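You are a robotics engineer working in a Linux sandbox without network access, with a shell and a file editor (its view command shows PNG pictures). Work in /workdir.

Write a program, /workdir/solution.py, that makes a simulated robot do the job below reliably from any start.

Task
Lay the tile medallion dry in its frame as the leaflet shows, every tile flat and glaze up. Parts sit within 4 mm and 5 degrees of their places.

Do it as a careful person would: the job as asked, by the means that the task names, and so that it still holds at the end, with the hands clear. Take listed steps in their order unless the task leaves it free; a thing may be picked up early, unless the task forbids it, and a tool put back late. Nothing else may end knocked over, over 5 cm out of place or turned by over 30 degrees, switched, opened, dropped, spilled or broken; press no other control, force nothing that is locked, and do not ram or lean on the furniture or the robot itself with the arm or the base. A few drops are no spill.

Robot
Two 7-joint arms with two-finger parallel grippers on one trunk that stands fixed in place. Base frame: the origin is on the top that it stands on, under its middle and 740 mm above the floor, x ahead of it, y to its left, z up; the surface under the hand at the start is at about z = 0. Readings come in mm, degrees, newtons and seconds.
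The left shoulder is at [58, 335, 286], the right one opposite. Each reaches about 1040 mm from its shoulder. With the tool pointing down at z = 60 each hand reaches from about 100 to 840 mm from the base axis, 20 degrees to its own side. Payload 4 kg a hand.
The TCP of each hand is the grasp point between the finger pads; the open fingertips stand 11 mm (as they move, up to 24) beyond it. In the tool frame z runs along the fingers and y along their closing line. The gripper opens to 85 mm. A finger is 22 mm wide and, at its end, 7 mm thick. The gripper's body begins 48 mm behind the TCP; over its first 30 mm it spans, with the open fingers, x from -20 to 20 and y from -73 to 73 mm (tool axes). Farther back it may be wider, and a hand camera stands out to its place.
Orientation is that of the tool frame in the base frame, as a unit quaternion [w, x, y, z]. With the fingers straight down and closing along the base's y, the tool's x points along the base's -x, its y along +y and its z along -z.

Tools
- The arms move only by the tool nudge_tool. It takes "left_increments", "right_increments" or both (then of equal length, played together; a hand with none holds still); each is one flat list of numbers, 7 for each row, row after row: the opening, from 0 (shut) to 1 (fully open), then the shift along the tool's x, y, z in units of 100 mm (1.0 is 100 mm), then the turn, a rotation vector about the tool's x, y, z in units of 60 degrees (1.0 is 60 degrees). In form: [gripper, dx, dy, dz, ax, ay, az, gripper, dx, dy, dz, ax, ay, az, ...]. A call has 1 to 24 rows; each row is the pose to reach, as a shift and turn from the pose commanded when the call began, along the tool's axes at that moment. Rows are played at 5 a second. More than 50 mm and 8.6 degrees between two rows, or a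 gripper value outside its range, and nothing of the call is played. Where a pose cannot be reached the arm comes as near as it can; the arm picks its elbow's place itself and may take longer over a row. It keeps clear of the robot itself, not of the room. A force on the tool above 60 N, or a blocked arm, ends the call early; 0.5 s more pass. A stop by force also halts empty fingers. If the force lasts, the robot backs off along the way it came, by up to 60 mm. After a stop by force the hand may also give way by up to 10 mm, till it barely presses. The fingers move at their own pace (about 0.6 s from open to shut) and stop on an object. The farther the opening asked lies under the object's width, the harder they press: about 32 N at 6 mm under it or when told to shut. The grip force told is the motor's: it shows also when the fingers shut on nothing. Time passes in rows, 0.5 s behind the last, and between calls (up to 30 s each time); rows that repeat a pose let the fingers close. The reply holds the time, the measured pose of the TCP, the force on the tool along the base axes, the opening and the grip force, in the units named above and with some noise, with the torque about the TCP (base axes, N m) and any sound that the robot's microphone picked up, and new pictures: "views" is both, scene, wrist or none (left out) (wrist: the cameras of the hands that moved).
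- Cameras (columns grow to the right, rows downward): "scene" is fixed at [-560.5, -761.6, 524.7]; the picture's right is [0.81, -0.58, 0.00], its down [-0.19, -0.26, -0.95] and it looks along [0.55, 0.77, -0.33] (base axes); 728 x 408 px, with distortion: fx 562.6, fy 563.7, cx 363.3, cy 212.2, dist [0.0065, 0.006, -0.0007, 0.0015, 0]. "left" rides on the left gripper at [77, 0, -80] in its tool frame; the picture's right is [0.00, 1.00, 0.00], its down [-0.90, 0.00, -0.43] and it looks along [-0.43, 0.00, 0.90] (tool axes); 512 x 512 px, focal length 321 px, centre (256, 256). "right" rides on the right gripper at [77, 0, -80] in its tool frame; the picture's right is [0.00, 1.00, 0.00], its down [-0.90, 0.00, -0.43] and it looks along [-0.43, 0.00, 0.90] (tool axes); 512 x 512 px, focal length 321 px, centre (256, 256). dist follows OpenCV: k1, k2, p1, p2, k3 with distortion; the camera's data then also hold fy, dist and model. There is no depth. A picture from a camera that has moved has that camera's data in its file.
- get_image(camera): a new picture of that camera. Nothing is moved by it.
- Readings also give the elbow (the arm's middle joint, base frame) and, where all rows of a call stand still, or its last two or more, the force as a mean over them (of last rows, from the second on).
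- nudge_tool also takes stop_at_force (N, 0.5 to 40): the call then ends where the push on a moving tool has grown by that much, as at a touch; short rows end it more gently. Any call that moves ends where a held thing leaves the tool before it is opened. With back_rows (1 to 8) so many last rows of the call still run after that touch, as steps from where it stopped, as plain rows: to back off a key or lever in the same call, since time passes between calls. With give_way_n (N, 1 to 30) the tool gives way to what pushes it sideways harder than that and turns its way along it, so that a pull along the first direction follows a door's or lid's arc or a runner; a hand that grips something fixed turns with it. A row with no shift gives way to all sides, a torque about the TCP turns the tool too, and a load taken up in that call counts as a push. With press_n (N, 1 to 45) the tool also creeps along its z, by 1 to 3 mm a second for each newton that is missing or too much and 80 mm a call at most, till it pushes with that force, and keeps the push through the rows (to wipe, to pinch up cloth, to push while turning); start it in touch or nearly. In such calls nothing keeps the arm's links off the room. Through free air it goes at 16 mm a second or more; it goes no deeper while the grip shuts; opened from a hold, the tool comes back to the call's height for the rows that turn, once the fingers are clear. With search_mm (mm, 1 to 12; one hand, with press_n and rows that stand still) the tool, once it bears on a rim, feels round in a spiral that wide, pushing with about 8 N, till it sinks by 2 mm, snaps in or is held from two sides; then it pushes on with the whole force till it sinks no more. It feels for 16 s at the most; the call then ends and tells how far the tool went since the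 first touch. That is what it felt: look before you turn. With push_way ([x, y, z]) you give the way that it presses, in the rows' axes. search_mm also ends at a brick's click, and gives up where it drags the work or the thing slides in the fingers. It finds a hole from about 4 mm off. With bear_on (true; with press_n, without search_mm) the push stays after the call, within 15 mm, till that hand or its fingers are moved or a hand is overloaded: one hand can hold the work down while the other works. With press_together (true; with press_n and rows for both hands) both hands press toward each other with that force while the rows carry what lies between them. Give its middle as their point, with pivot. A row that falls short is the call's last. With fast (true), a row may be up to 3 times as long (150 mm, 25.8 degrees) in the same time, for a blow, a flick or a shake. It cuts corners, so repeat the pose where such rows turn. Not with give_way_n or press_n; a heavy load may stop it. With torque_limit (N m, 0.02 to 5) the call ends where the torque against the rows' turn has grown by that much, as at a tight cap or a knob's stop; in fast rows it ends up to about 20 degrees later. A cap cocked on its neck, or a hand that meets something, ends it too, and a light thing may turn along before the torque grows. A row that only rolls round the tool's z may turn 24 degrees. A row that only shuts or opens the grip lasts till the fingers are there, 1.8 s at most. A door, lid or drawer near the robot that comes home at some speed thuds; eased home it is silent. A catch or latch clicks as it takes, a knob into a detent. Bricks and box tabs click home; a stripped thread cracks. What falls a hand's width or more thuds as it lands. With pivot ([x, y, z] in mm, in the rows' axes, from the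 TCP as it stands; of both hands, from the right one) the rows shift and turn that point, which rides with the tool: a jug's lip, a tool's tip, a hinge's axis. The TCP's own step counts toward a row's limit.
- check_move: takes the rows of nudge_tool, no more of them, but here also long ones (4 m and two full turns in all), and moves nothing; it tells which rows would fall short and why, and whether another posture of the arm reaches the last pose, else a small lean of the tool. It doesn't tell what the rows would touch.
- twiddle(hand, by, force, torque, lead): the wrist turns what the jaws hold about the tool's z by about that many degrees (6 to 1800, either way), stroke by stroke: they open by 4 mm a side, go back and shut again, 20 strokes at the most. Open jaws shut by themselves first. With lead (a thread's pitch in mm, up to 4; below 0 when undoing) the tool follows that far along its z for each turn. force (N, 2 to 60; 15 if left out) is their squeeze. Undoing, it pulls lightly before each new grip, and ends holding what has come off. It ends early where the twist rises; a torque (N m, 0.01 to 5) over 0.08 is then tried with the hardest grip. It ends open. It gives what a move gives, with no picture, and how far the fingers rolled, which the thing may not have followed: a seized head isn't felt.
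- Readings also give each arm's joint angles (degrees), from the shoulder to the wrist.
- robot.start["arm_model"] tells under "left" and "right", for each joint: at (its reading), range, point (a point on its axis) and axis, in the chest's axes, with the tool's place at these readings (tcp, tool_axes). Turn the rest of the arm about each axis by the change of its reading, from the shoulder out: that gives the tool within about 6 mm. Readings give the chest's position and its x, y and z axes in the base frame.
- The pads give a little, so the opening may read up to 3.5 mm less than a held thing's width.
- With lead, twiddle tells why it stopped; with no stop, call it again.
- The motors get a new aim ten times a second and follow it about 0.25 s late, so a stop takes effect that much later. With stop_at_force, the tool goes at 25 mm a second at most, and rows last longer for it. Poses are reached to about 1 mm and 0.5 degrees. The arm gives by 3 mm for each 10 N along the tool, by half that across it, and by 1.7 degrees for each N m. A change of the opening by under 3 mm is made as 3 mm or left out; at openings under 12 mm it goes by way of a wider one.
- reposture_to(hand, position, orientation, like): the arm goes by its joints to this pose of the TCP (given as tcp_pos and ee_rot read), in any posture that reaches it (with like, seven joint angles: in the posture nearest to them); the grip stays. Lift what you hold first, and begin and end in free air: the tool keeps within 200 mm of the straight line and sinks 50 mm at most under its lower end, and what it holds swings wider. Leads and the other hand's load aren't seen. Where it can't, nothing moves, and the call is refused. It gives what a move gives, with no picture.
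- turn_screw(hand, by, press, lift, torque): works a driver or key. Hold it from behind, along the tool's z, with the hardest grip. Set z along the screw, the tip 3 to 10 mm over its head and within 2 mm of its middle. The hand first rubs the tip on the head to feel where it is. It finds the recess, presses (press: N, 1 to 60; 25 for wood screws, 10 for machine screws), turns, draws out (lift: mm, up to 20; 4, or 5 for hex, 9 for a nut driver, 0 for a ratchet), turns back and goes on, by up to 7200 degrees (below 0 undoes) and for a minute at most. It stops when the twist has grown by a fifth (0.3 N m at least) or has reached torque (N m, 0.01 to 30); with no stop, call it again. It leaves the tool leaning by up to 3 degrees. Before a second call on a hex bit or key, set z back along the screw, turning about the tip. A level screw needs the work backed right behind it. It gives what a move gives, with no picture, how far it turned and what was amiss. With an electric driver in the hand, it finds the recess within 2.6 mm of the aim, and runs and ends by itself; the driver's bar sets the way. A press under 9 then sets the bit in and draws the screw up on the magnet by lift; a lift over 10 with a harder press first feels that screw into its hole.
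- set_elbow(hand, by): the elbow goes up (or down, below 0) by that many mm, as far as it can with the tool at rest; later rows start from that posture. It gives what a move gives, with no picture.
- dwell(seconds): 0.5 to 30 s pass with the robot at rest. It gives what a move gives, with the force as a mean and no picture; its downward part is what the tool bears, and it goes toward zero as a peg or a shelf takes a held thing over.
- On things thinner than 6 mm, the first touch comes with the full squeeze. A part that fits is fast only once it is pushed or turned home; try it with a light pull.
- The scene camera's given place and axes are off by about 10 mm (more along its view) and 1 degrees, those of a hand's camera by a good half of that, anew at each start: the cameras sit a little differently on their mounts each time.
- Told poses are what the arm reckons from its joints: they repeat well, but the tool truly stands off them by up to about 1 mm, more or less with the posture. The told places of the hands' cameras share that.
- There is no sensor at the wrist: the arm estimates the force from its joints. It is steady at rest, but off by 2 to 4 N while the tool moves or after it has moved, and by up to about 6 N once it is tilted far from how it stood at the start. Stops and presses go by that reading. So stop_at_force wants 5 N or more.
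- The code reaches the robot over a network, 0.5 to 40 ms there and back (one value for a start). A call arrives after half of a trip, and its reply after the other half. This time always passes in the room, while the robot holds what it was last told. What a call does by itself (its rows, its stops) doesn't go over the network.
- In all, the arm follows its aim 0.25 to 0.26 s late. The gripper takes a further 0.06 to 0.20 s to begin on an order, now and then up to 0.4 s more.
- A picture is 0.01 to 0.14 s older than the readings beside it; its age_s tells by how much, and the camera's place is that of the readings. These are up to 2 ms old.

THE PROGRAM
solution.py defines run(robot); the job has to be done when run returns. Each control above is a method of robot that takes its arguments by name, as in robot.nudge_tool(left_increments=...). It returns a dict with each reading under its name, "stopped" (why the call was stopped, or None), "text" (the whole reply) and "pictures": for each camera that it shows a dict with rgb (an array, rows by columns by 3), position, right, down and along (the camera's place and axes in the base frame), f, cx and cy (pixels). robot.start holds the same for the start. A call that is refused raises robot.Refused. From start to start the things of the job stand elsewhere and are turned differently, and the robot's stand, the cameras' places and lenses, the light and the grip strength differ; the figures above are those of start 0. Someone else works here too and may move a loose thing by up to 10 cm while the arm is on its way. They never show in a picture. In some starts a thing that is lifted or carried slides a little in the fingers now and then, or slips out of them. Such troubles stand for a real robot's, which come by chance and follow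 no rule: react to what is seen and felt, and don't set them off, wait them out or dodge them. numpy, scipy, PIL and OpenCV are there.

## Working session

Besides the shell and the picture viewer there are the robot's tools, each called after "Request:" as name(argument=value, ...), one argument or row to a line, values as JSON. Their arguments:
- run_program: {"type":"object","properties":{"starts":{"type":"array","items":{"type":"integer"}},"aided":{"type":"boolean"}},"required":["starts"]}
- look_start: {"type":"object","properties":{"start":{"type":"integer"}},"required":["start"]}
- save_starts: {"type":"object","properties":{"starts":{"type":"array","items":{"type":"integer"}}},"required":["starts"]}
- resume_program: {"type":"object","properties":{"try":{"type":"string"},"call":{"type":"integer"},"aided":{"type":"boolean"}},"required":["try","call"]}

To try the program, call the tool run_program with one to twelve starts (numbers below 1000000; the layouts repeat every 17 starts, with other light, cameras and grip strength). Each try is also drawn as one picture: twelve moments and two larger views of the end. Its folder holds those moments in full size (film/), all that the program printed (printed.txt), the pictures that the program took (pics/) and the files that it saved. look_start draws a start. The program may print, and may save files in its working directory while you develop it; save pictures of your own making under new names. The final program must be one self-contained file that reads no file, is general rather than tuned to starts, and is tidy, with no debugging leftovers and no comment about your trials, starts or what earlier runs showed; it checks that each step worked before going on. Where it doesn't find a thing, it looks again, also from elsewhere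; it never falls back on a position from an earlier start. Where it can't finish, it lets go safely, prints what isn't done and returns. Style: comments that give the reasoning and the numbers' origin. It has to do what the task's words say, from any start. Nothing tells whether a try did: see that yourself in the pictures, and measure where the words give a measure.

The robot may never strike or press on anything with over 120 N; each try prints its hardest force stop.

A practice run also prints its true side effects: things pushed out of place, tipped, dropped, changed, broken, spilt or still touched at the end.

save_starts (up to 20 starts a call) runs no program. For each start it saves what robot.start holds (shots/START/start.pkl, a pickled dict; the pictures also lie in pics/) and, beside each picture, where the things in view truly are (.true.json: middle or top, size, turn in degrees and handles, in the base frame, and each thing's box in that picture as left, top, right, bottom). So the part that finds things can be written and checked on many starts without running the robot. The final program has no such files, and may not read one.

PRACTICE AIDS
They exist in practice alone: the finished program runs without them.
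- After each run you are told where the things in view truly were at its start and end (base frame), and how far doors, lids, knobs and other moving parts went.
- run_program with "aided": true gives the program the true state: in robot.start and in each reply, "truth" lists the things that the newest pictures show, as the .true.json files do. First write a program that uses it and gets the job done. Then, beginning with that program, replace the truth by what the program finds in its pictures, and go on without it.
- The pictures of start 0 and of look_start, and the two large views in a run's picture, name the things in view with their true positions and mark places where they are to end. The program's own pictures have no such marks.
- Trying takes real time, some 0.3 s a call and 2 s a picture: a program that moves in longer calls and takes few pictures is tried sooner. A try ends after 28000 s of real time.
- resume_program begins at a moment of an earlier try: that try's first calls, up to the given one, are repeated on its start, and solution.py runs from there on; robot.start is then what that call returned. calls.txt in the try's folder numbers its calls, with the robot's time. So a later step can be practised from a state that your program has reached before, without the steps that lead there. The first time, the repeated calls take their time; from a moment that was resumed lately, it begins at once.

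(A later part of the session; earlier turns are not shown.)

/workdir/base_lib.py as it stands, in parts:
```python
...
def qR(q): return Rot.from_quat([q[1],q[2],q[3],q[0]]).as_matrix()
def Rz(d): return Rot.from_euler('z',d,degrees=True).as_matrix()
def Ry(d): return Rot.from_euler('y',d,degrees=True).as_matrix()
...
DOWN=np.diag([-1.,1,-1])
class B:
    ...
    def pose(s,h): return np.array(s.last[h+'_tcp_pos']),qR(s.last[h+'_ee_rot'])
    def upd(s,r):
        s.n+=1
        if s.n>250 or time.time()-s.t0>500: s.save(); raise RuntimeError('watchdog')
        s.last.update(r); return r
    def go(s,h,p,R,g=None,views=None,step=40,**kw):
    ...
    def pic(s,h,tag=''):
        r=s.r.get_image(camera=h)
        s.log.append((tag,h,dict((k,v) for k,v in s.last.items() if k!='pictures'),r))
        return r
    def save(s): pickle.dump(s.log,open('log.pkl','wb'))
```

```bash
cd /workdir; cut -c1-500 runs/005_start0/printed.txt | sed -n 41,64p; python3 - <<'E'
import pickle,numpy as np,cv2
from base_lib import *
L=pickle.load(open('runs/005_start0/log.pkl','rb'))
for tag,h,last,r in L:
    p=r['pictures'][h]; R=qR(last[h+'_ee_rot'])
    print(tag,last[h+'_tcp_pos'],np.round(R.T@(p['position']-last[h+'_tcp_pos']),2),last[h+'_joint angles'],last[h+'_opening'],[k for k in last if k not in L[0][2]])
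print(L[0][2].keys())
ims=[cv2.resize(r['pictures'][h]['rgb'],(384,384)) for tag,h,last,r in L if tag in('cal','open','p0','p1','p2','p3','p4','p5')]
while len(ims)%5: ims.append(ims[0]*0)
cv2.imwrite('v/a.png',np.vstack([np.hstack(ims[i:i+5]) for i in range(0,len(ims),5)])[...,::-1])
E
```

```text
left_mean force: [-1.17, -2.09, -0.81]
left_moment: [0.22, -0.37, -0.18]
left_opening: 0.0
left_grasp_force: 26.0
left_joint angles: [-158.3, -53.4, -105.2, 142.8, -76.2, 53.4, 131.6]
left_elbow: [372.2, 190.9, 532.1]
right_tcp_pos: [375.9, 15.9, 245.4]
right_ee_rot: [0.0, 0.0, 1.0, 0.0]
right_force: [0.0, 0.0, 0.0]
right_mean force: [0.01, -0.03, -0.08]
right_moment: [0.0, 0.01, 0.0]
right_opening: 85.1
right_grasp_force: 0.1
right_joint angles: [45.6, 24.7, -2.7, 86.5, 1.2, 68.9, 131.5]
right_elbow: [187.0, -208.1, 667.8]
left joints allow a turn about the tool's z of: [50.0, -310.0]
chest position: [0.0, -0.1, 285.8]
chest axes: [[1.0, 0.0, 0.0], [0.0, 1.0, 0.0], [0.0, 0.0, 1.0]]
0.15 12.7
0.3 26.0
0.58 50.0
0.7 60.0
1.0 84.7
{'stopped': None, 'text': 'left hand would fall short: row 2 (row 2: joint 4 at its end (1 is at the shoulder); short by 691.0 mm and 0.0 degrees; another posture of the arm reaches the last pose)', 'left hand would fall short': 'row 2 (row 2: joint 4 at its end (1 is at the shoulder); short by 691.0 mm and 0.0 degrees; another posture of the arm reaches the last pose)', 'truth': [{'name': 'blue star tile', 'centre': [311.0, -186.0, 5.0], 'size': [49.0, 49.0, 10.0], 'yaw': 105.0, 'tilt': 0, 'foo
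cal [293.5, 223.4, 189.3] [ 77.2   -0.26 -79.84] [18.3, 9.6, -13.6, 122.0, 8.2, 57.8, -157.0] 85.1 []
cal [277.4, 193.1, 163.7] [ 77.08  -0.58 -79.91] [32.2, 16.3, -21.8, 123.8, 23.9, 57.8, -149.8] 85.1 []
cal [297.2, 249.8, 199.6] [ 76.77  -0.42 -80.13] [-1.6, 1.1, -20.0, 127.9, 0.3, 50.6, -58.6] 85.1 []
cal [258.0, 246.5, 163.4] [ 7.650e+01  3.000e-02 -8.004e+01] [-11.0, -7.4, -39.4, 144.9, 5.1, 30.2, -43.7] 85.1 ['left hand out of reach, approached as far as the arm can']
cal [281.4, 243.9, 180.7] [ 7.656e+01  6.000e-02 -8.020e+01] [2.4, -1.2, -14.2, 134.9, -4.9, 42.5, 37.2] 85.1 ['left hand out of reach, approached as far as the arm can']
cal [290.4, 301.1, 158.1] [ 76.81   0.47 -80.09] [-27.2, 11.6, -4.5, 134.2, -28.5, 49.8, 139.0] 85.1 ['left hand out of reach, approached as far as the arm can']
cal [294.2, 255.5, 189.8] [ 77.33   0.26 -79.74] [-8.2, 4.5, -15.4, 127.7, -9.7, 52.2, 119.1] 85.1 ['left hand out of reach, approached as far as the arm can']
cal [229.2, 262.9, 234.8] [ 76.63   0.11 -79.9 ] [-83.3, -45.5, -19.8, 145.0, -37.4, 84.3, 107.1] 85.1 ['left hand out of reach, approached as far as the arm can']
cal [273.6, 243.9, 122.9] [ 7.643e+01 -7.000e-02 -8.005e+01] [-102.9, -60.3, -69.4, 137.9, -55.2, 80.6, 83.3] 85.1 ['left hand out of reach, approached as far as the arm can']
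closed [285.2, 240.1, 60.0] [ 76.63  -0.34 -79.98] [-108.5, -67.1, -81.6, 140.9, -68.8, 77.6, 88.4] 0.0 ['left hand out of reach, approached as far as the arm can']
open [285.2, 239.2, 69.5] [ 76.36  -0.15 -80.03] [-107.4, -50.6, -93.6, 140.6, -64.9, 58.5, 79.3] 12.7 ['left hand out of reach, approached as far as the arm can', 'stopped in row 2 (left hand)', 'left_mean force', 'right_mean force']
open [285.4, 240.6, 69.9] [ 76.56   0.38 -79.66] [-107.5, -50.8, -93.7, 140.2, -64.3, 58.6, 79.3] 26.0 ['left hand out of reach, approached as far as the arm can', 'stopped in row 2 (left hand)', 'left_mean force', 'right_mean force']
open [284.6, 239.7, 69.8] [ 7.654e+01  4.000e-02 -7.993e+01] [-107.4, -50.5, -93.6, 140.7, -64.8, 58.3, 79.9] 50.0 ['left hand out of reach, approached as far as the arm can', 'stopped in row 2 (left hand)', 'left_mean force', 'right_mean force']
open [285.3, 240.7, 70.6] [ 76.42  -0.13 -80.  ] [-108.2, -50.3, -93.6, 140.5, -64.5, 58.7, 79.8] 60.0 ['left hand out of reach, approached as far as the arm can', 'stopped in row 2 (left hand)', 'left_mean force', 'right_mean force']
open [284.7, 239.7, 69.5] [ 7.655e+01  4.000e-02 -8.006e+01] [-107.3, -50.8, -93.7, 140.3, -64.3, 58.6, 79.1] 84.7 ['left hand out of reach, approached as far as the arm can', 'stopped in row 2 (left hand)', 'left_mean force', 'right_mean force']
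g0 [265.9, 291.8, 77.4] [ 76.6   -0.34 -80.09] [-116.4, -51.7, -85.8, 145.2, -62.5, 61.5, 85.5] 64.0 ['left hand out of reach, approached as far as the arm can', 'stopped in row 2 (left hand)', 'left_mean force', 'right_mean force']
g1 [266.2, 295.3, 77.3] [ 76.4   -0.14 -79.88] [-117.4, -51.6, -85.9, 145.2, -62.4, 61.3, 86.0] 64.0 ['left hand out of reach, approached as far as the arm can', 'stopped in row 2 (left hand)', 'left_mean force', 'right_mean force']
g2 [265.7, 303.4, 76.1] [ 76.28  -0.27 -79.9 ] [-120.0, -51.8, -86.5, 144.8, -61.9, 61.5, 85.9] 64.0 ['left hand out of reach, approached as far as the arm can', 'stopped in row 2 (left hand)', 'left_mean force', 'right_mean force']
g3 [265.2, 306.9, 75.5] [ 76.47  -0.27 -79.75] [-121.0, -52.4, -86.0, 145.0, -62.1, 62.1, 87.0] 38.0 ['left hand out of reach, approached as far as the arm can', 'stopped in row 2 (left hand)', 'left_mean force', 'right_mean force']
g4 [263.2, 315.3, 77.6] [ 76.51  -0.09 -79.79] [-122.7, -51.5, -86.1, 145.0, -61.0, 61.2, 86.2] 38.0 ['left hand out of reach, approached as far as the arm can', 'stopped in row 2 (left hand)', 'left_mean force', 'right_mean force']
g5 [334.4, 216.2, 49.3] [ 76.85   0.24 -80.27] [-115.8, -46.1, -112.3, 132.2, -63.7, 48.5, 138.6] 38.0 ['left hand out of reach, approached as far as the arm can', 'stopped in row 2 (left hand)', 'left_mean force', 'right_mean force']
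g6 [335.7, 214.2, 37.7] [ 76.69   0.4  -79.61] [-116.4, -47.8, -114.2, 132.4, -66.7, 47.3, 140.2] 38.0 ['left hand out of reach, approached as far as the arm can', 'stopped in row 2 (left hand)', 'left_mean force', 'right_mean force']
g7 [334.8, 214.9, 36.6] [ 76.59   0.5  -79.71] [-116.6, -47.9, -114.3, 132.7, -67.1, 47.1, 140.6] 56.0 ['left hand out of reach, approached as far as the arm can', 'stopped in row 2 (left hand)', 'left_mean force', 'right_mean force']
p0 [458.5, 372.4, 118.9] [ 76.45   0.62 -79.87] [-144.3, -47.6, -106.6, 109.1, -50.8, 65.6, 125.2] 34.0 ['left hand out of reach, approached as far as the arm can', 'stopped in row 2 (left hand)', 'left_mean force', 'right_mean force']
p1 [456.8, 372.7, 60.3] [ 76.71   0.47 -79.83] [-147.3, -52.3, -112.6, 113.4, -59.3, 58.5, 131.1] 34.0 ['left hand out of reach, approached as far as the arm can', 'stopped in row 2 (left hand)', 'left_mean force', 'right_mean force']
p2 [457.1, 373.2, 34.9] [ 76.5    0.22 -79.93] [-148.5, -55.1, -115.1, 113.9, -62.5, 56.5, 132.9] 34.0 ['left hand out of reach, approached as far as the arm can', 'stopped in row 2 (left hand)', 'left_mean force', 'right_mean force']
p3 [456.7, 372.9, 35.2] [ 76.59   0.36 -79.77] [-149.0, -55.0, -115.3, 113.7, -62.4, 56.8, 133.4] 13.1 ['left hand out of reach, approached as far as the arm can', 'stopped in row 2 (left hand)', 'left_mean force', 'right_mean force']
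p4 [456.7, 372.5, 99.9] [ 77.01   0.11 -80.07] [-145.2, -48.8, -108.5, 111.1, -53.6, 62.9, 127.0] 13.1 ['left hand out of reach, approached as far as the arm can', 'stopped in row 2 (left hand)', 'left_mean force', 'right_mean force']
p5 [284.4, 301.3, 57.7] [ 76.28  -0.36 -80.24] [-122.7, -55.2, -90.8, 144.4, -68.9, 61.9, 81.4] 12.7 ['left hand out of reach, approached as far as the arm can', 'stopped in row 2 (left hand)', 'left_mean force', 'right_mean force']
dict_keys(['stopped', 'text', 'clock', 'left_tcp_pos', 'left_ee_rot', 'left_force', 'left_moment', 'left_opening', 'left_grasp_force', 'left_joint angles', 'left_elbow', 'right_tcp_pos', 'right_ee_rot', 'right_force', 'right_moment', 'right_opening', 'right_grasp_force', 'right_joint angles', 'right_elbow', 'chest position', 'chest axes', 'truth', 'arm_model', "left joints allow a turn about the tool's z of"])
```

View /workdir/v/a.png

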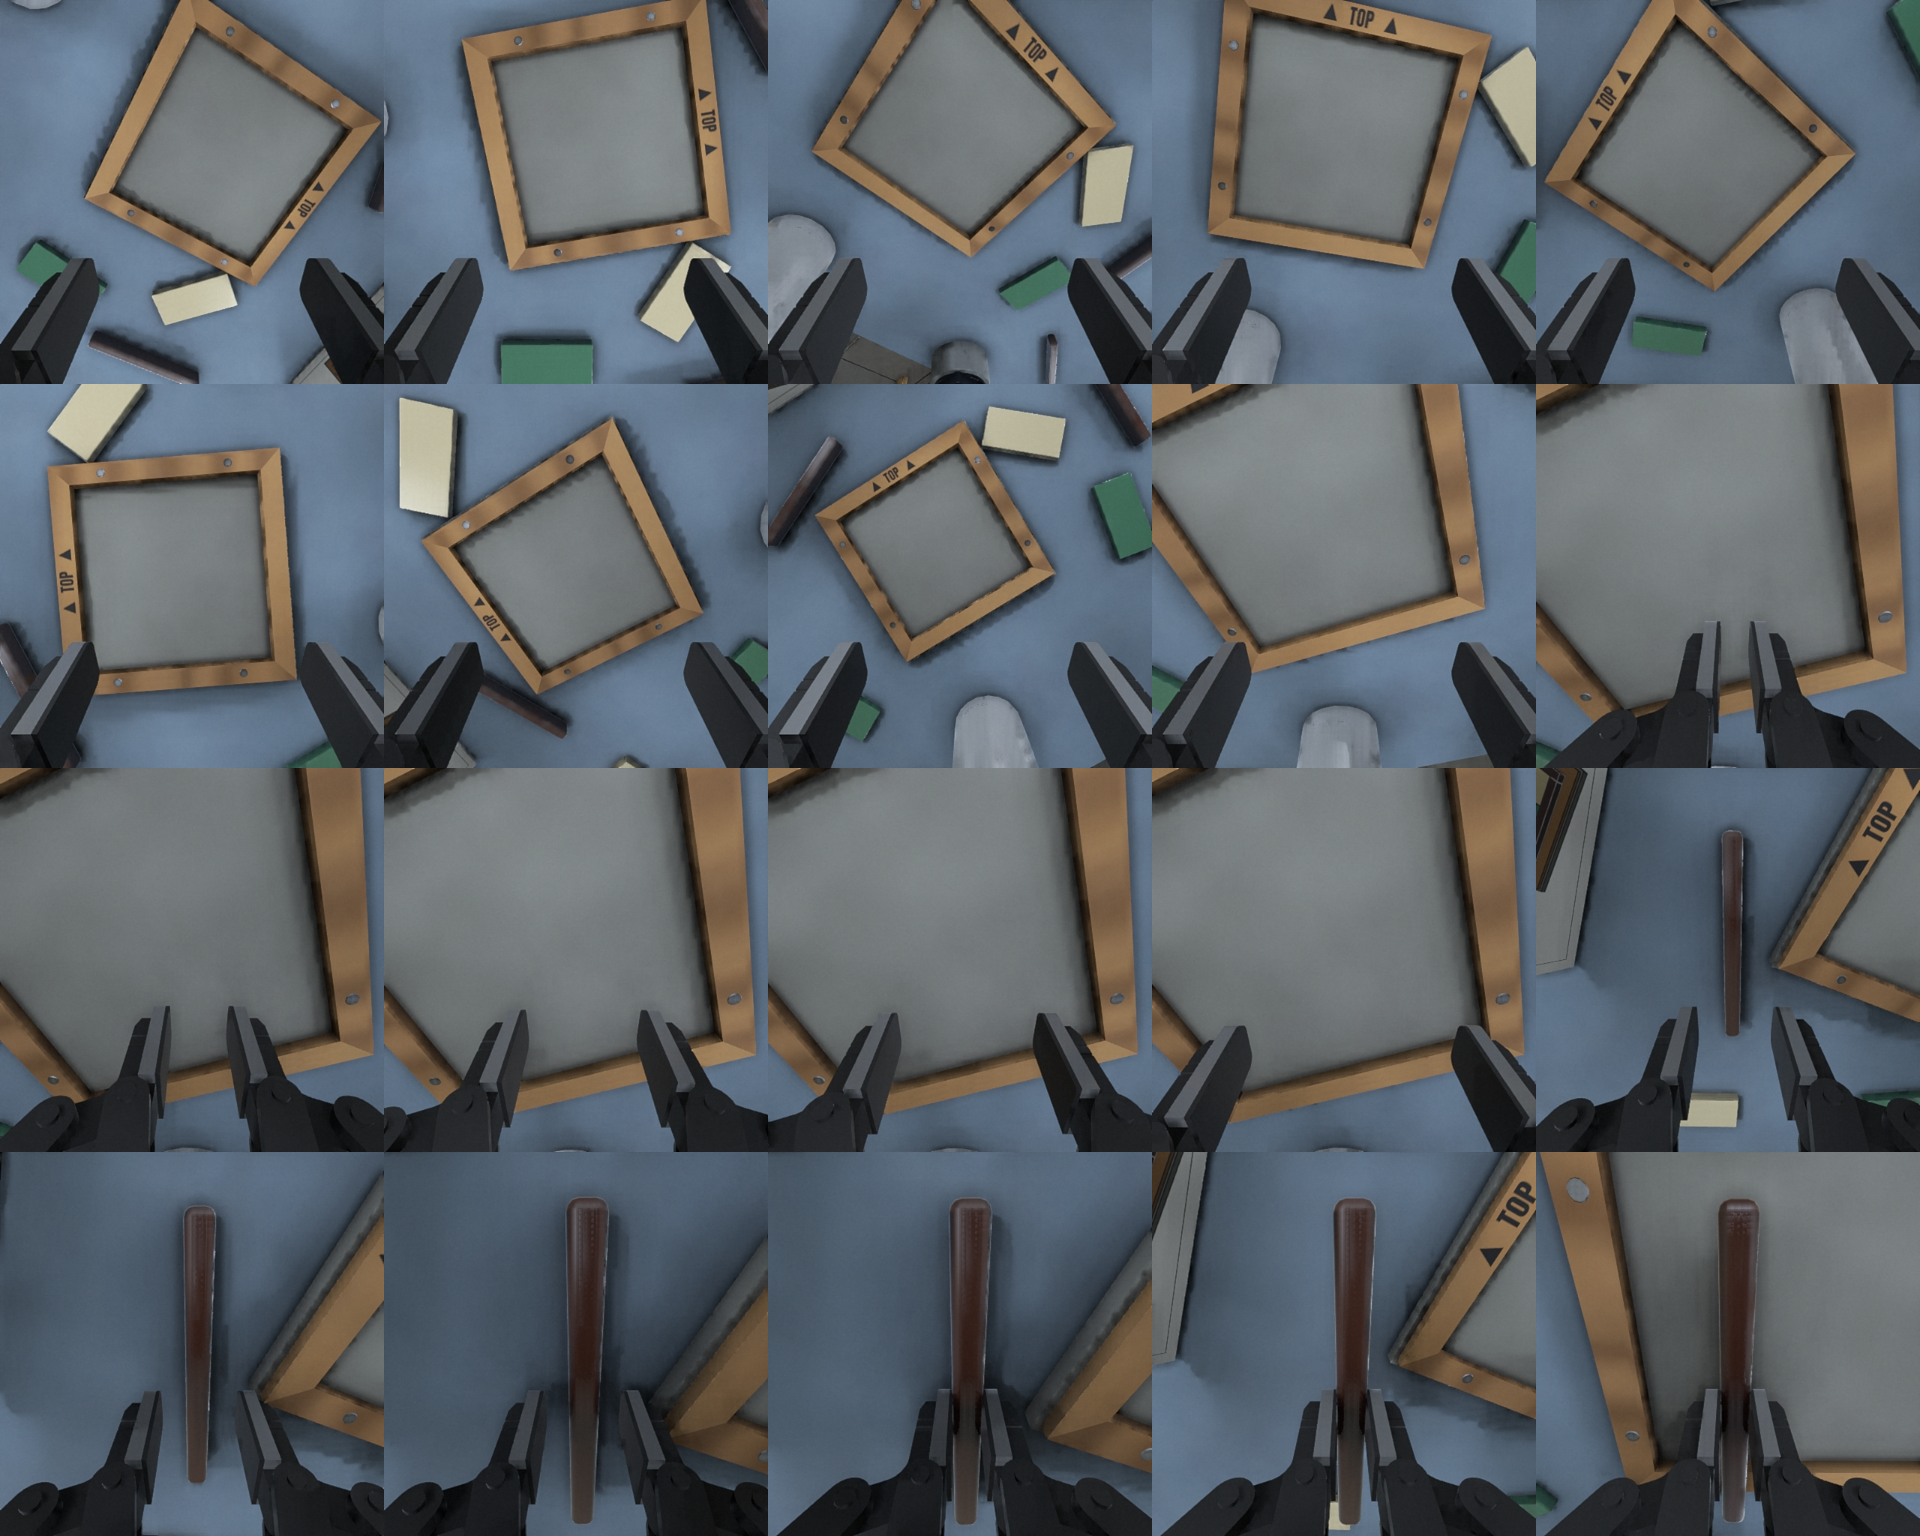

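```bash
cd /workdir; cat > cal0.py <<'E'
import pickle,numpy as np,cv2
from base_lib import *
from scipy.optimize import least_squares
from scipy.ndimage import map_coordinates, gaussian_filter1d
L=[l for l in pickle.load(open('runs/005_start0/log.pkl','rb')) if l[0] in('cal','closed','p5')]
T0=np.array([77,0,-80.]); 
def told(l,mode):
    p=l[3]['pictures'][l[1]]
    if mode=='cam':
        M=np.array([p['right'],p['down'],p['along']]).T; u,s,vt=np.linalg.svd(M); return np.array(p['position']),u@vt
    R=qR(l[2][l[1]+'_ee_rot']); a=np.array([-0.43,0,0.9028]);a/=np.linalg.norm(a); r=np.array([0,1.,0])
    return np.array(l[2][l[1]+'_tcp_pos'])+R@T0, R@np.array([r,np.cross(a,r),a]).T
def proj(P,c,M,f=321,k=0):
    q=(P-c)@M; x=q[:,:2]/q[:,2:]; x=x*(1+k*(x**2).sum(1,keepdims=True)); return x*f+255.5
def cam(x,l,mode):
    c,M=told(l,mode); return c+M@x[:3], M@Rot.from_rotvec(x[3:6],degrees=True).as_matrix()
def model(x):
    cx,cy,z,yaw,hi,ho=x[6:12]; P=[];N=[]
    for k in range(4):
        R=Rz(yaw+90*k)
        for h,sg in((hi,-1),(ho,1)):
            t=np.linspace(-h+6,h-6,30)
            P.append(np.c_[t*0+h,t,t*0]@R.T+[cx,cy,z]); N.append(np.tile(R@[sg,0,0],(30,1)))
    return np.vstack(P),np.vstack(N)
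def find(img,uv,n,rng):
    s=np.arange(-rng,rng+.01,.25); t=np.c_[-n[:,1],n[:,0]]
    pr=0
    for o in(-1.5,0,1.5):
        q=uv[:,None]+n[:,None]*s[None,:,None]+o*t[:,None]
        pr=pr+map_coordinates(img,[q[...,1],q[...,0]],order=1,mode='nearest')/3
    g=-gaussian_filter1d(pr,3,axis=1,order=1)*4
    i=g[:,1:-1].argmax(1)+1; r=np.arange(len(i)); a,b,c=g[r,i-1],g[r,i],g[r,i+1]
    d=s[i]+.25*np.clip((a-c)/(2*(a-2*b+c)-1e-9),-1,1)
    ok=(b>6)&(i>1)&(i<len(s)-2)&(uv.min(1)>4)&(uv.max(1)<507)
    return uv+n*d[:,None],ok
for mode in('cam','tcp'):
  for free in (0,1):
    x=np.array([0,0,0,0,0,0,287,240,22,0,89.5,111,321,0.])
    for rng in(22,14,8,4,3,3):
        obs=[]
        for l in L:
            im=l[3]['pictures'][l[1]]['rgb'].astype(np.float32); w=im[...,0]-(1.0 if rng>5 else .3)*im[...,2]
            c,M=cam(x,l,mode); P,N=model(x); uv=proj(P,c,M,*x[12:]); t=proj(P+np.cross(N,[0,0,1]),c,M,*x[12:])-uv
            n=np.c_[t[:,1],-t[:,0]]; n/=np.linalg.norm(n,axis=1,keepdims=True); n*=np.sign(((proj(P+N,c,M,*x[12:])-uv)*n).sum(1))[:,None]
            e,ok=find(w,uv,n,rng); obs.append((e,n,ok))
        def res(y,split=False):
            xx=np.r_[y,x[len(y):]]; P,N=model(xx); o=[]
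            for l,(e,n,ok) in zip(L,obs):
                c,M=cam(xx,l,mode); o.append(((proj(P,c,M,*xx[12:])-e)*n).sum(1)*np.where(ok,1,np.nan))
            if split: return o
            o=np.concatenate(o); return o[~np.isnan(o)]
        k=10 if rng>5 else 14 if free else 12
        x[:k]=least_squares(res,x[:k],loss='cauchy',f_scale=max(.3,rng/6)).x
    print(mode,np.round(x,3),np.median(abs(res(x))))
    if free: print(np.round([np.nanmedian(o.reshape(8,30),axis=1) for o in res(x,True)],2))
E
python3 cal0.py 2>&1 | grep -v -i warn
```

```text
  if free: print(np.round([np.nanmedian(o.reshape(8,30),axis=1) for o in res(x,True)],2))
cam [-3.73600e+00 -3.89900e+00  1.67240e+01 -3.19000e-01  7.90000e-02
  2.67000e-01  3.08783e+02  2.60102e+02  2.03760e+01 -3.27000e-01
  8.98420e+01  1.09096e+02  3.21000e+02  0.00000e+00] 0.2994140834119113
cam [-3.88100e+00 -3.72100e+00  1.63600e+01 -3.00000e-01  1.13000e-01
  1.99000e-01  3.08826e+02  2.60184e+02  2.06150e+01 -2.52000e-01
  9.01330e+01  1.09463e+02  3.19881e+02  2.00000e-03] 0.2879447158196333
[[-0.08  0.04  0.26 -0.12 -2.12 -0.28 -0.1  -0.02]
 [ 0.46 -0.35  0.13  0.05 -0.47  0.22 -0.01 -0.26]
 [-0.    0.03  0.87 -0.94  0.3  -0.41 -0.38  0.18]
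 [-0.54  0.81  0.28 -0.13  0.26 -0.4  -0.32  0.4 ]
 [ 0.37 -0.35  0.51 -0.46 -0.2  -0.05 -0.78  0.77]
 [ 0.17 -0.01 -0.13  0.27 -0.25 -0.    0.15 -0.1 ]
 [-0.05  0.06 -0.12  0.09 -0.3   0.26 -0.05  0.13]
 [-0.34  0.29 -0.72  0.61 -1.39 -0.58  0.77 -1.02]
 [-0.05   nan -0.64  0.89  0.11 -0.04  0.88 -0.86]
 [  nan   nan -0.41  0.9  -0.03 -0.08  0.36  0.14]
 [  nan   nan  0.09  0.78  0.39 -0.15   nan   nan]]
tcp [-4.30000e+00 -3.84400e+00  1.45340e+01 -4.00000e-01  1.78000e-01
  2.14000e-01  3.09793e+02  2.60518e+02  2.14660e+01 -3.11000e-01
  9.02460e+01  1.09690e+02  3.21000e+02  0.00000e+00] 0.2596767403661221
tcp [-3.42800e+00 -4.28000e+00  1.26810e+01 -4.71000e-01  4.00000e-03
  3.08000e-01  3.09728e+02  2.60445e+02  2.13350e+01 -4.36000e-01
  9.00080e+01  1.09337e+02  3.24403e+02  3.00000e-03] 0.22404298520860697
[[ 0.18 -0.19  0.06  0.12 -1.89  0.04  0.11 -0.19]
 [ 1.03 -0.92  0.27 -0.22 -0.89  0.7  -0.01 -0.15]
 [ 0.11 -0.    0.27 -0.16  0.02 -0.02 -0.2   0.12]
 [-0.19  0.56  0.58 -0.47  0.25 -0.37 -0.46  0.62]
 [ 0.05  0.01  0.3  -0.24 -0.01 -0.14 -0.25  0.32]
 [ 0.07  0.05 -0.07  0.19 -0.01 -0.15  0.23 -0.03]
 [-0.13  0.13 -0.4   0.43 -0.14  0.14  0.41 -0.38]
 [-0.37  0.32 -0.12 -0.   -1.58 -0.23 -0.1  -0.01]
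 [ 2.05   nan -1.21  1.4   0.12 -0.06  2.04 -2.08]
 [  nan   nan  0.01  0.44  0.71 -0.71 -0.06 -2.15]
 [  nan   nan  0.05  0.39 -0.06  0.31   nan   nan]]
```

```bash
cd /workdir; cat > ex3.py <<'E'
def unit(v): return v/np.linalg.norm(v)
class Kin:
    def __init__(s,m,chest):
        P=np.array(m['point'])+chest; s.S=np.r_[P[0,:2],P[1,2]]
        s.up=np.linalg.norm(P[3]-P[1]); s.fore=np.linalg.norm(P[5]-P[3]); s.hand=np.linalg.norm(np.array(m['tcp'])+chest-P[5]); s.sg=np.sign(m['axis'][0][2])
    def ik(s,p,R):
        t=R[:,2]; W=p-s.hand*t; v=W-s.S; d=np.linalg.norm(v); hd=math.atan2(v[1],v[0]); rad=np.array([math.cos(hd),math.sin(hd),0]); n=np.cross([0,0,1],rad)
        j4=math.acos(np.clip((d*d-s.up**2-s.fore**2)/(2*s.up*s.fore),-1,1))
        j2=math.atan2(v@rad,v[2])-math.atan2(s.fore*math.sin(j4),s.up+s.fore*math.cos(j4))
        f=rad*math.sin(j2+j4)+np.array([0,0,math.cos(j2+j4)]); b=unit(np.cross(f,t))
        j5=math.atan2(np.cross(n,b)@f,n@b); j7=math.atan2(np.cross(-b,R[:,1])@t,-b@R[:,1])
        return np.degrees([s.sg*hd,j2,0,j4,-s.sg*j5,math.acos(f@t),-s.sg*j7])
def quat(R): return [float(x) for x in np.roll(Rot.from_matrix(R).as_quat(),1)]
def run(robot):
    b=B(robot); out=open('out.txt','w')
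    K={h:Kin(robot.start['arm_model'][h],np.array(robot.start['chest position'])) for h in('left','right')}
    def rep(h,p,R):
        q=K[h].ik(p,R); t0=time.time()
        try:
            r=b.upd(robot.reposture_to(hand=h,position=[float(x) for x in p],orientation=quat(R),like=[float(x) for x in q]))
            print(h,np.round(p),np.round(q),r[h+'_joint angles'],r[h+'_tcp_pos'],r['stopped'],r['clock'],round(time.time()-t0,1),file=out,flush=True)
        except robot.Refused as e: print('refused',h,np.round(p),e,file=out,flush=True)
    def view(h,hd,r,th,z):
        hd*=-K[h].sg
        return np.r_[K[h].S[:2],z]+Rz(hd)@[r,0,0],Rz(hd+180)@Ry(th)@DOWN
    for h in K:
        p,R=b.pose(h); b.go(h,np.r_[p[:2],400],R)
    for h in K: rep(h,*view(h,40,300,0,420))
    for h in K:
        for a in [(50,330,12,420),(-8,600,25,420),(-5,330,5,420),(-55,320,0,420)]:
            rep(h,*view(h,*a)); b.pic(h,'survey')
        rep(h,*view(h,40,300,0,420))
    b.save()
E
cat base_lib.py ex3.py > solution.py
```

```text
(no output)
```

Request:
run_program(
  starts=[17],
  aided=true,
)

```text
start 17: the program ran to its end; ended at 47 s after 22 calls; force stops 0; side effects: none; picture: runs/006_start17/film.png
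truly, at the start (base frame, mm): blue star tile middle [311.0, -186.0, 5.0], turned 105.0 degrees; green wall tile middle [191.0, 485.0, 5.0], turned 28.0 degrees; brown pencil tile middle [457.0, 373.0, 10.0], turned -67.0 degrees; cream wall tile middle [372.0, 90.0, 5.0], turned -131.0 degrees; brown pencil tile middle [165.0, 645.0, 10.0], turned -162.0 degrees; green wall tile middle [214.0, 34.0, 5.0], turned -10.0 degrees; brown pencil tile middle [363.0, -27.0, 10.0], turned -178.0 degrees; cream wall tile middle [416.0, 578.0, 5.0], turned 20.0 degrees; brown pencil tile middle [97.0, -135.0, 10.0], turned -132.0 degrees; leaflet middle [666.0, 228.0, 133.0], turned -90.0 degrees
truly, at the end (base frame, mm): blue star tile middle [311.0, -186.0, 5.0], turned 105.0 degrees; green wall tile middle [191.0, 485.0, 5.0], turned 28.0 degrees; brown pencil tile middle [457.0, 373.0, 10.0], turned -67.0 degrees; cream wall tile middle [372.0, 90.0, 5.0], turned -131.0 degrees; brown pencil tile middle [165.0, 645.0, 10.0], turned -162.0 degrees; green wall tile middle [214.0, 34.0, 5.0], turned -10.0 degrees; brown pencil tile middle [363.0, -27.0, 10.0], turned -178.0 degrees; cream wall tile middle [416.0, 578.0, 5.0], turned 20.0 degrees; brown pencil tile middle [97.0, -135.0, 10.0], turned -132.0 degrees
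```

```bash
cd /workdir; cat runs/006_start17/out.txt | cut -c1-250; python3 - <<'E'
import pickle,numpy as np,cv2
L=pickle.load(open('runs/006_start17/log.pkl','rb'))
ims=[cv2.resize(r['pictures'][h]['rgb'],(400,400)) for tag,h,last,r in L]
cv2.imwrite('v/a.png',np.vstack([np.hstack(ims[i:i+4]) for i in range(0,len(ims),4)])[...,::-1])
E
```

```text
left [290. 523. 420.] [-40.  -2.   0.  88.   0.  94.   0.] [-35.7, -1.9, 4.5, 87.7, 0.1, 94.2, 0.1] [289.8, 523.4, 419.5] None 10.7 2.1
right [ 290. -523.  420.] [-40.  -2.   0.  88.  -0.  94.  -0.] [-37.7, -1.9, 2.6, 87.7, 0.0, 94.2, 0.1] [289.6, -522.9, 420.0] None 18.1 2.5
left [272. 583. 420.] [-50.  -7.   0.  93.  -0.  81.   0.] [-49.1, -6.6, 1.2, 93.1, 0.0, 81.5, 0.4] [271.4, 583.4, 420.4] None 19.4 0.6
left [654. 247. 420.] [ 8. 22.  0. 64.  0. 69. -0.] [6.6, 21.7, -2.4, 64.2, 1.6, 69.0, -1.1] [654.3, 246.1, 419.6] None 22.7 0.9
left [389. 301. 420.] [ 5. -1.  0. 87. -0. 89.  0.] [2.9, -1.5, -1.9, 87.4, 0.0, 89.0, 0.3] [388.4, 301.3, 420.3] None 24.7 0.6
left [244.  68. 420.] [55.  1.  0. 85. -0. 94. -0.] [49.1, 0.9, -6.1, 85.0, 0.3, 93.9, -0.3] [243.1, 67.5, 419.6] None 27.6 0.8
left [290. 523. 420.] [-40.  -2.   0.  88.   0.  94.   0.] [-35.7, -2.0, 4.6, 87.8, 0.0, 94.1, 0.1] [289.6, 522.7, 420.0] None 32.4 1.4
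right [ 272. -583.  420.] [-50.  -7.   0.  93.   0.  81.  -0.] [-49.0, -6.6, 1.2, 93.1, 0.0, 81.5, 0.0] [272.1, -582.9, 420.2] None 33.8 0.7
right [ 654. -246.  420.] [ 8. 22.  0. 64. -0. 69.  0.] [7.7, 21.6, -0.4, 64.2, 0.2, 69.1, -0.2] [654.1, -245.9, 419.7] None 37.2 1.0
right [ 389. -301.  420.] [ 5. -1.  0. 87.  0. 89. -0.] [4.7, -1.6, 0.0, 87.6, -0.1, 89.0, 0.3] [388.0, -301.4, 419.9] None 39.1 0.6
right [244. -68. 420.] [55.  1.  0. 85. -0. 94. -0.] [51.8, 1.1, -3.1, 84.7, 0.1, 94.3, 0.4] [243.7, -67.6, 420.2] None 42.0 0.8
right [ 290. -523.  420.] [-40.  -2.   0.  88.  -0.  94.  -0.] [-35.6, -1.9, 4.6, 87.7, 0.0, 94.3, 0.5] [289.5, -523.1, 419.7] None 46.8 1.4
```

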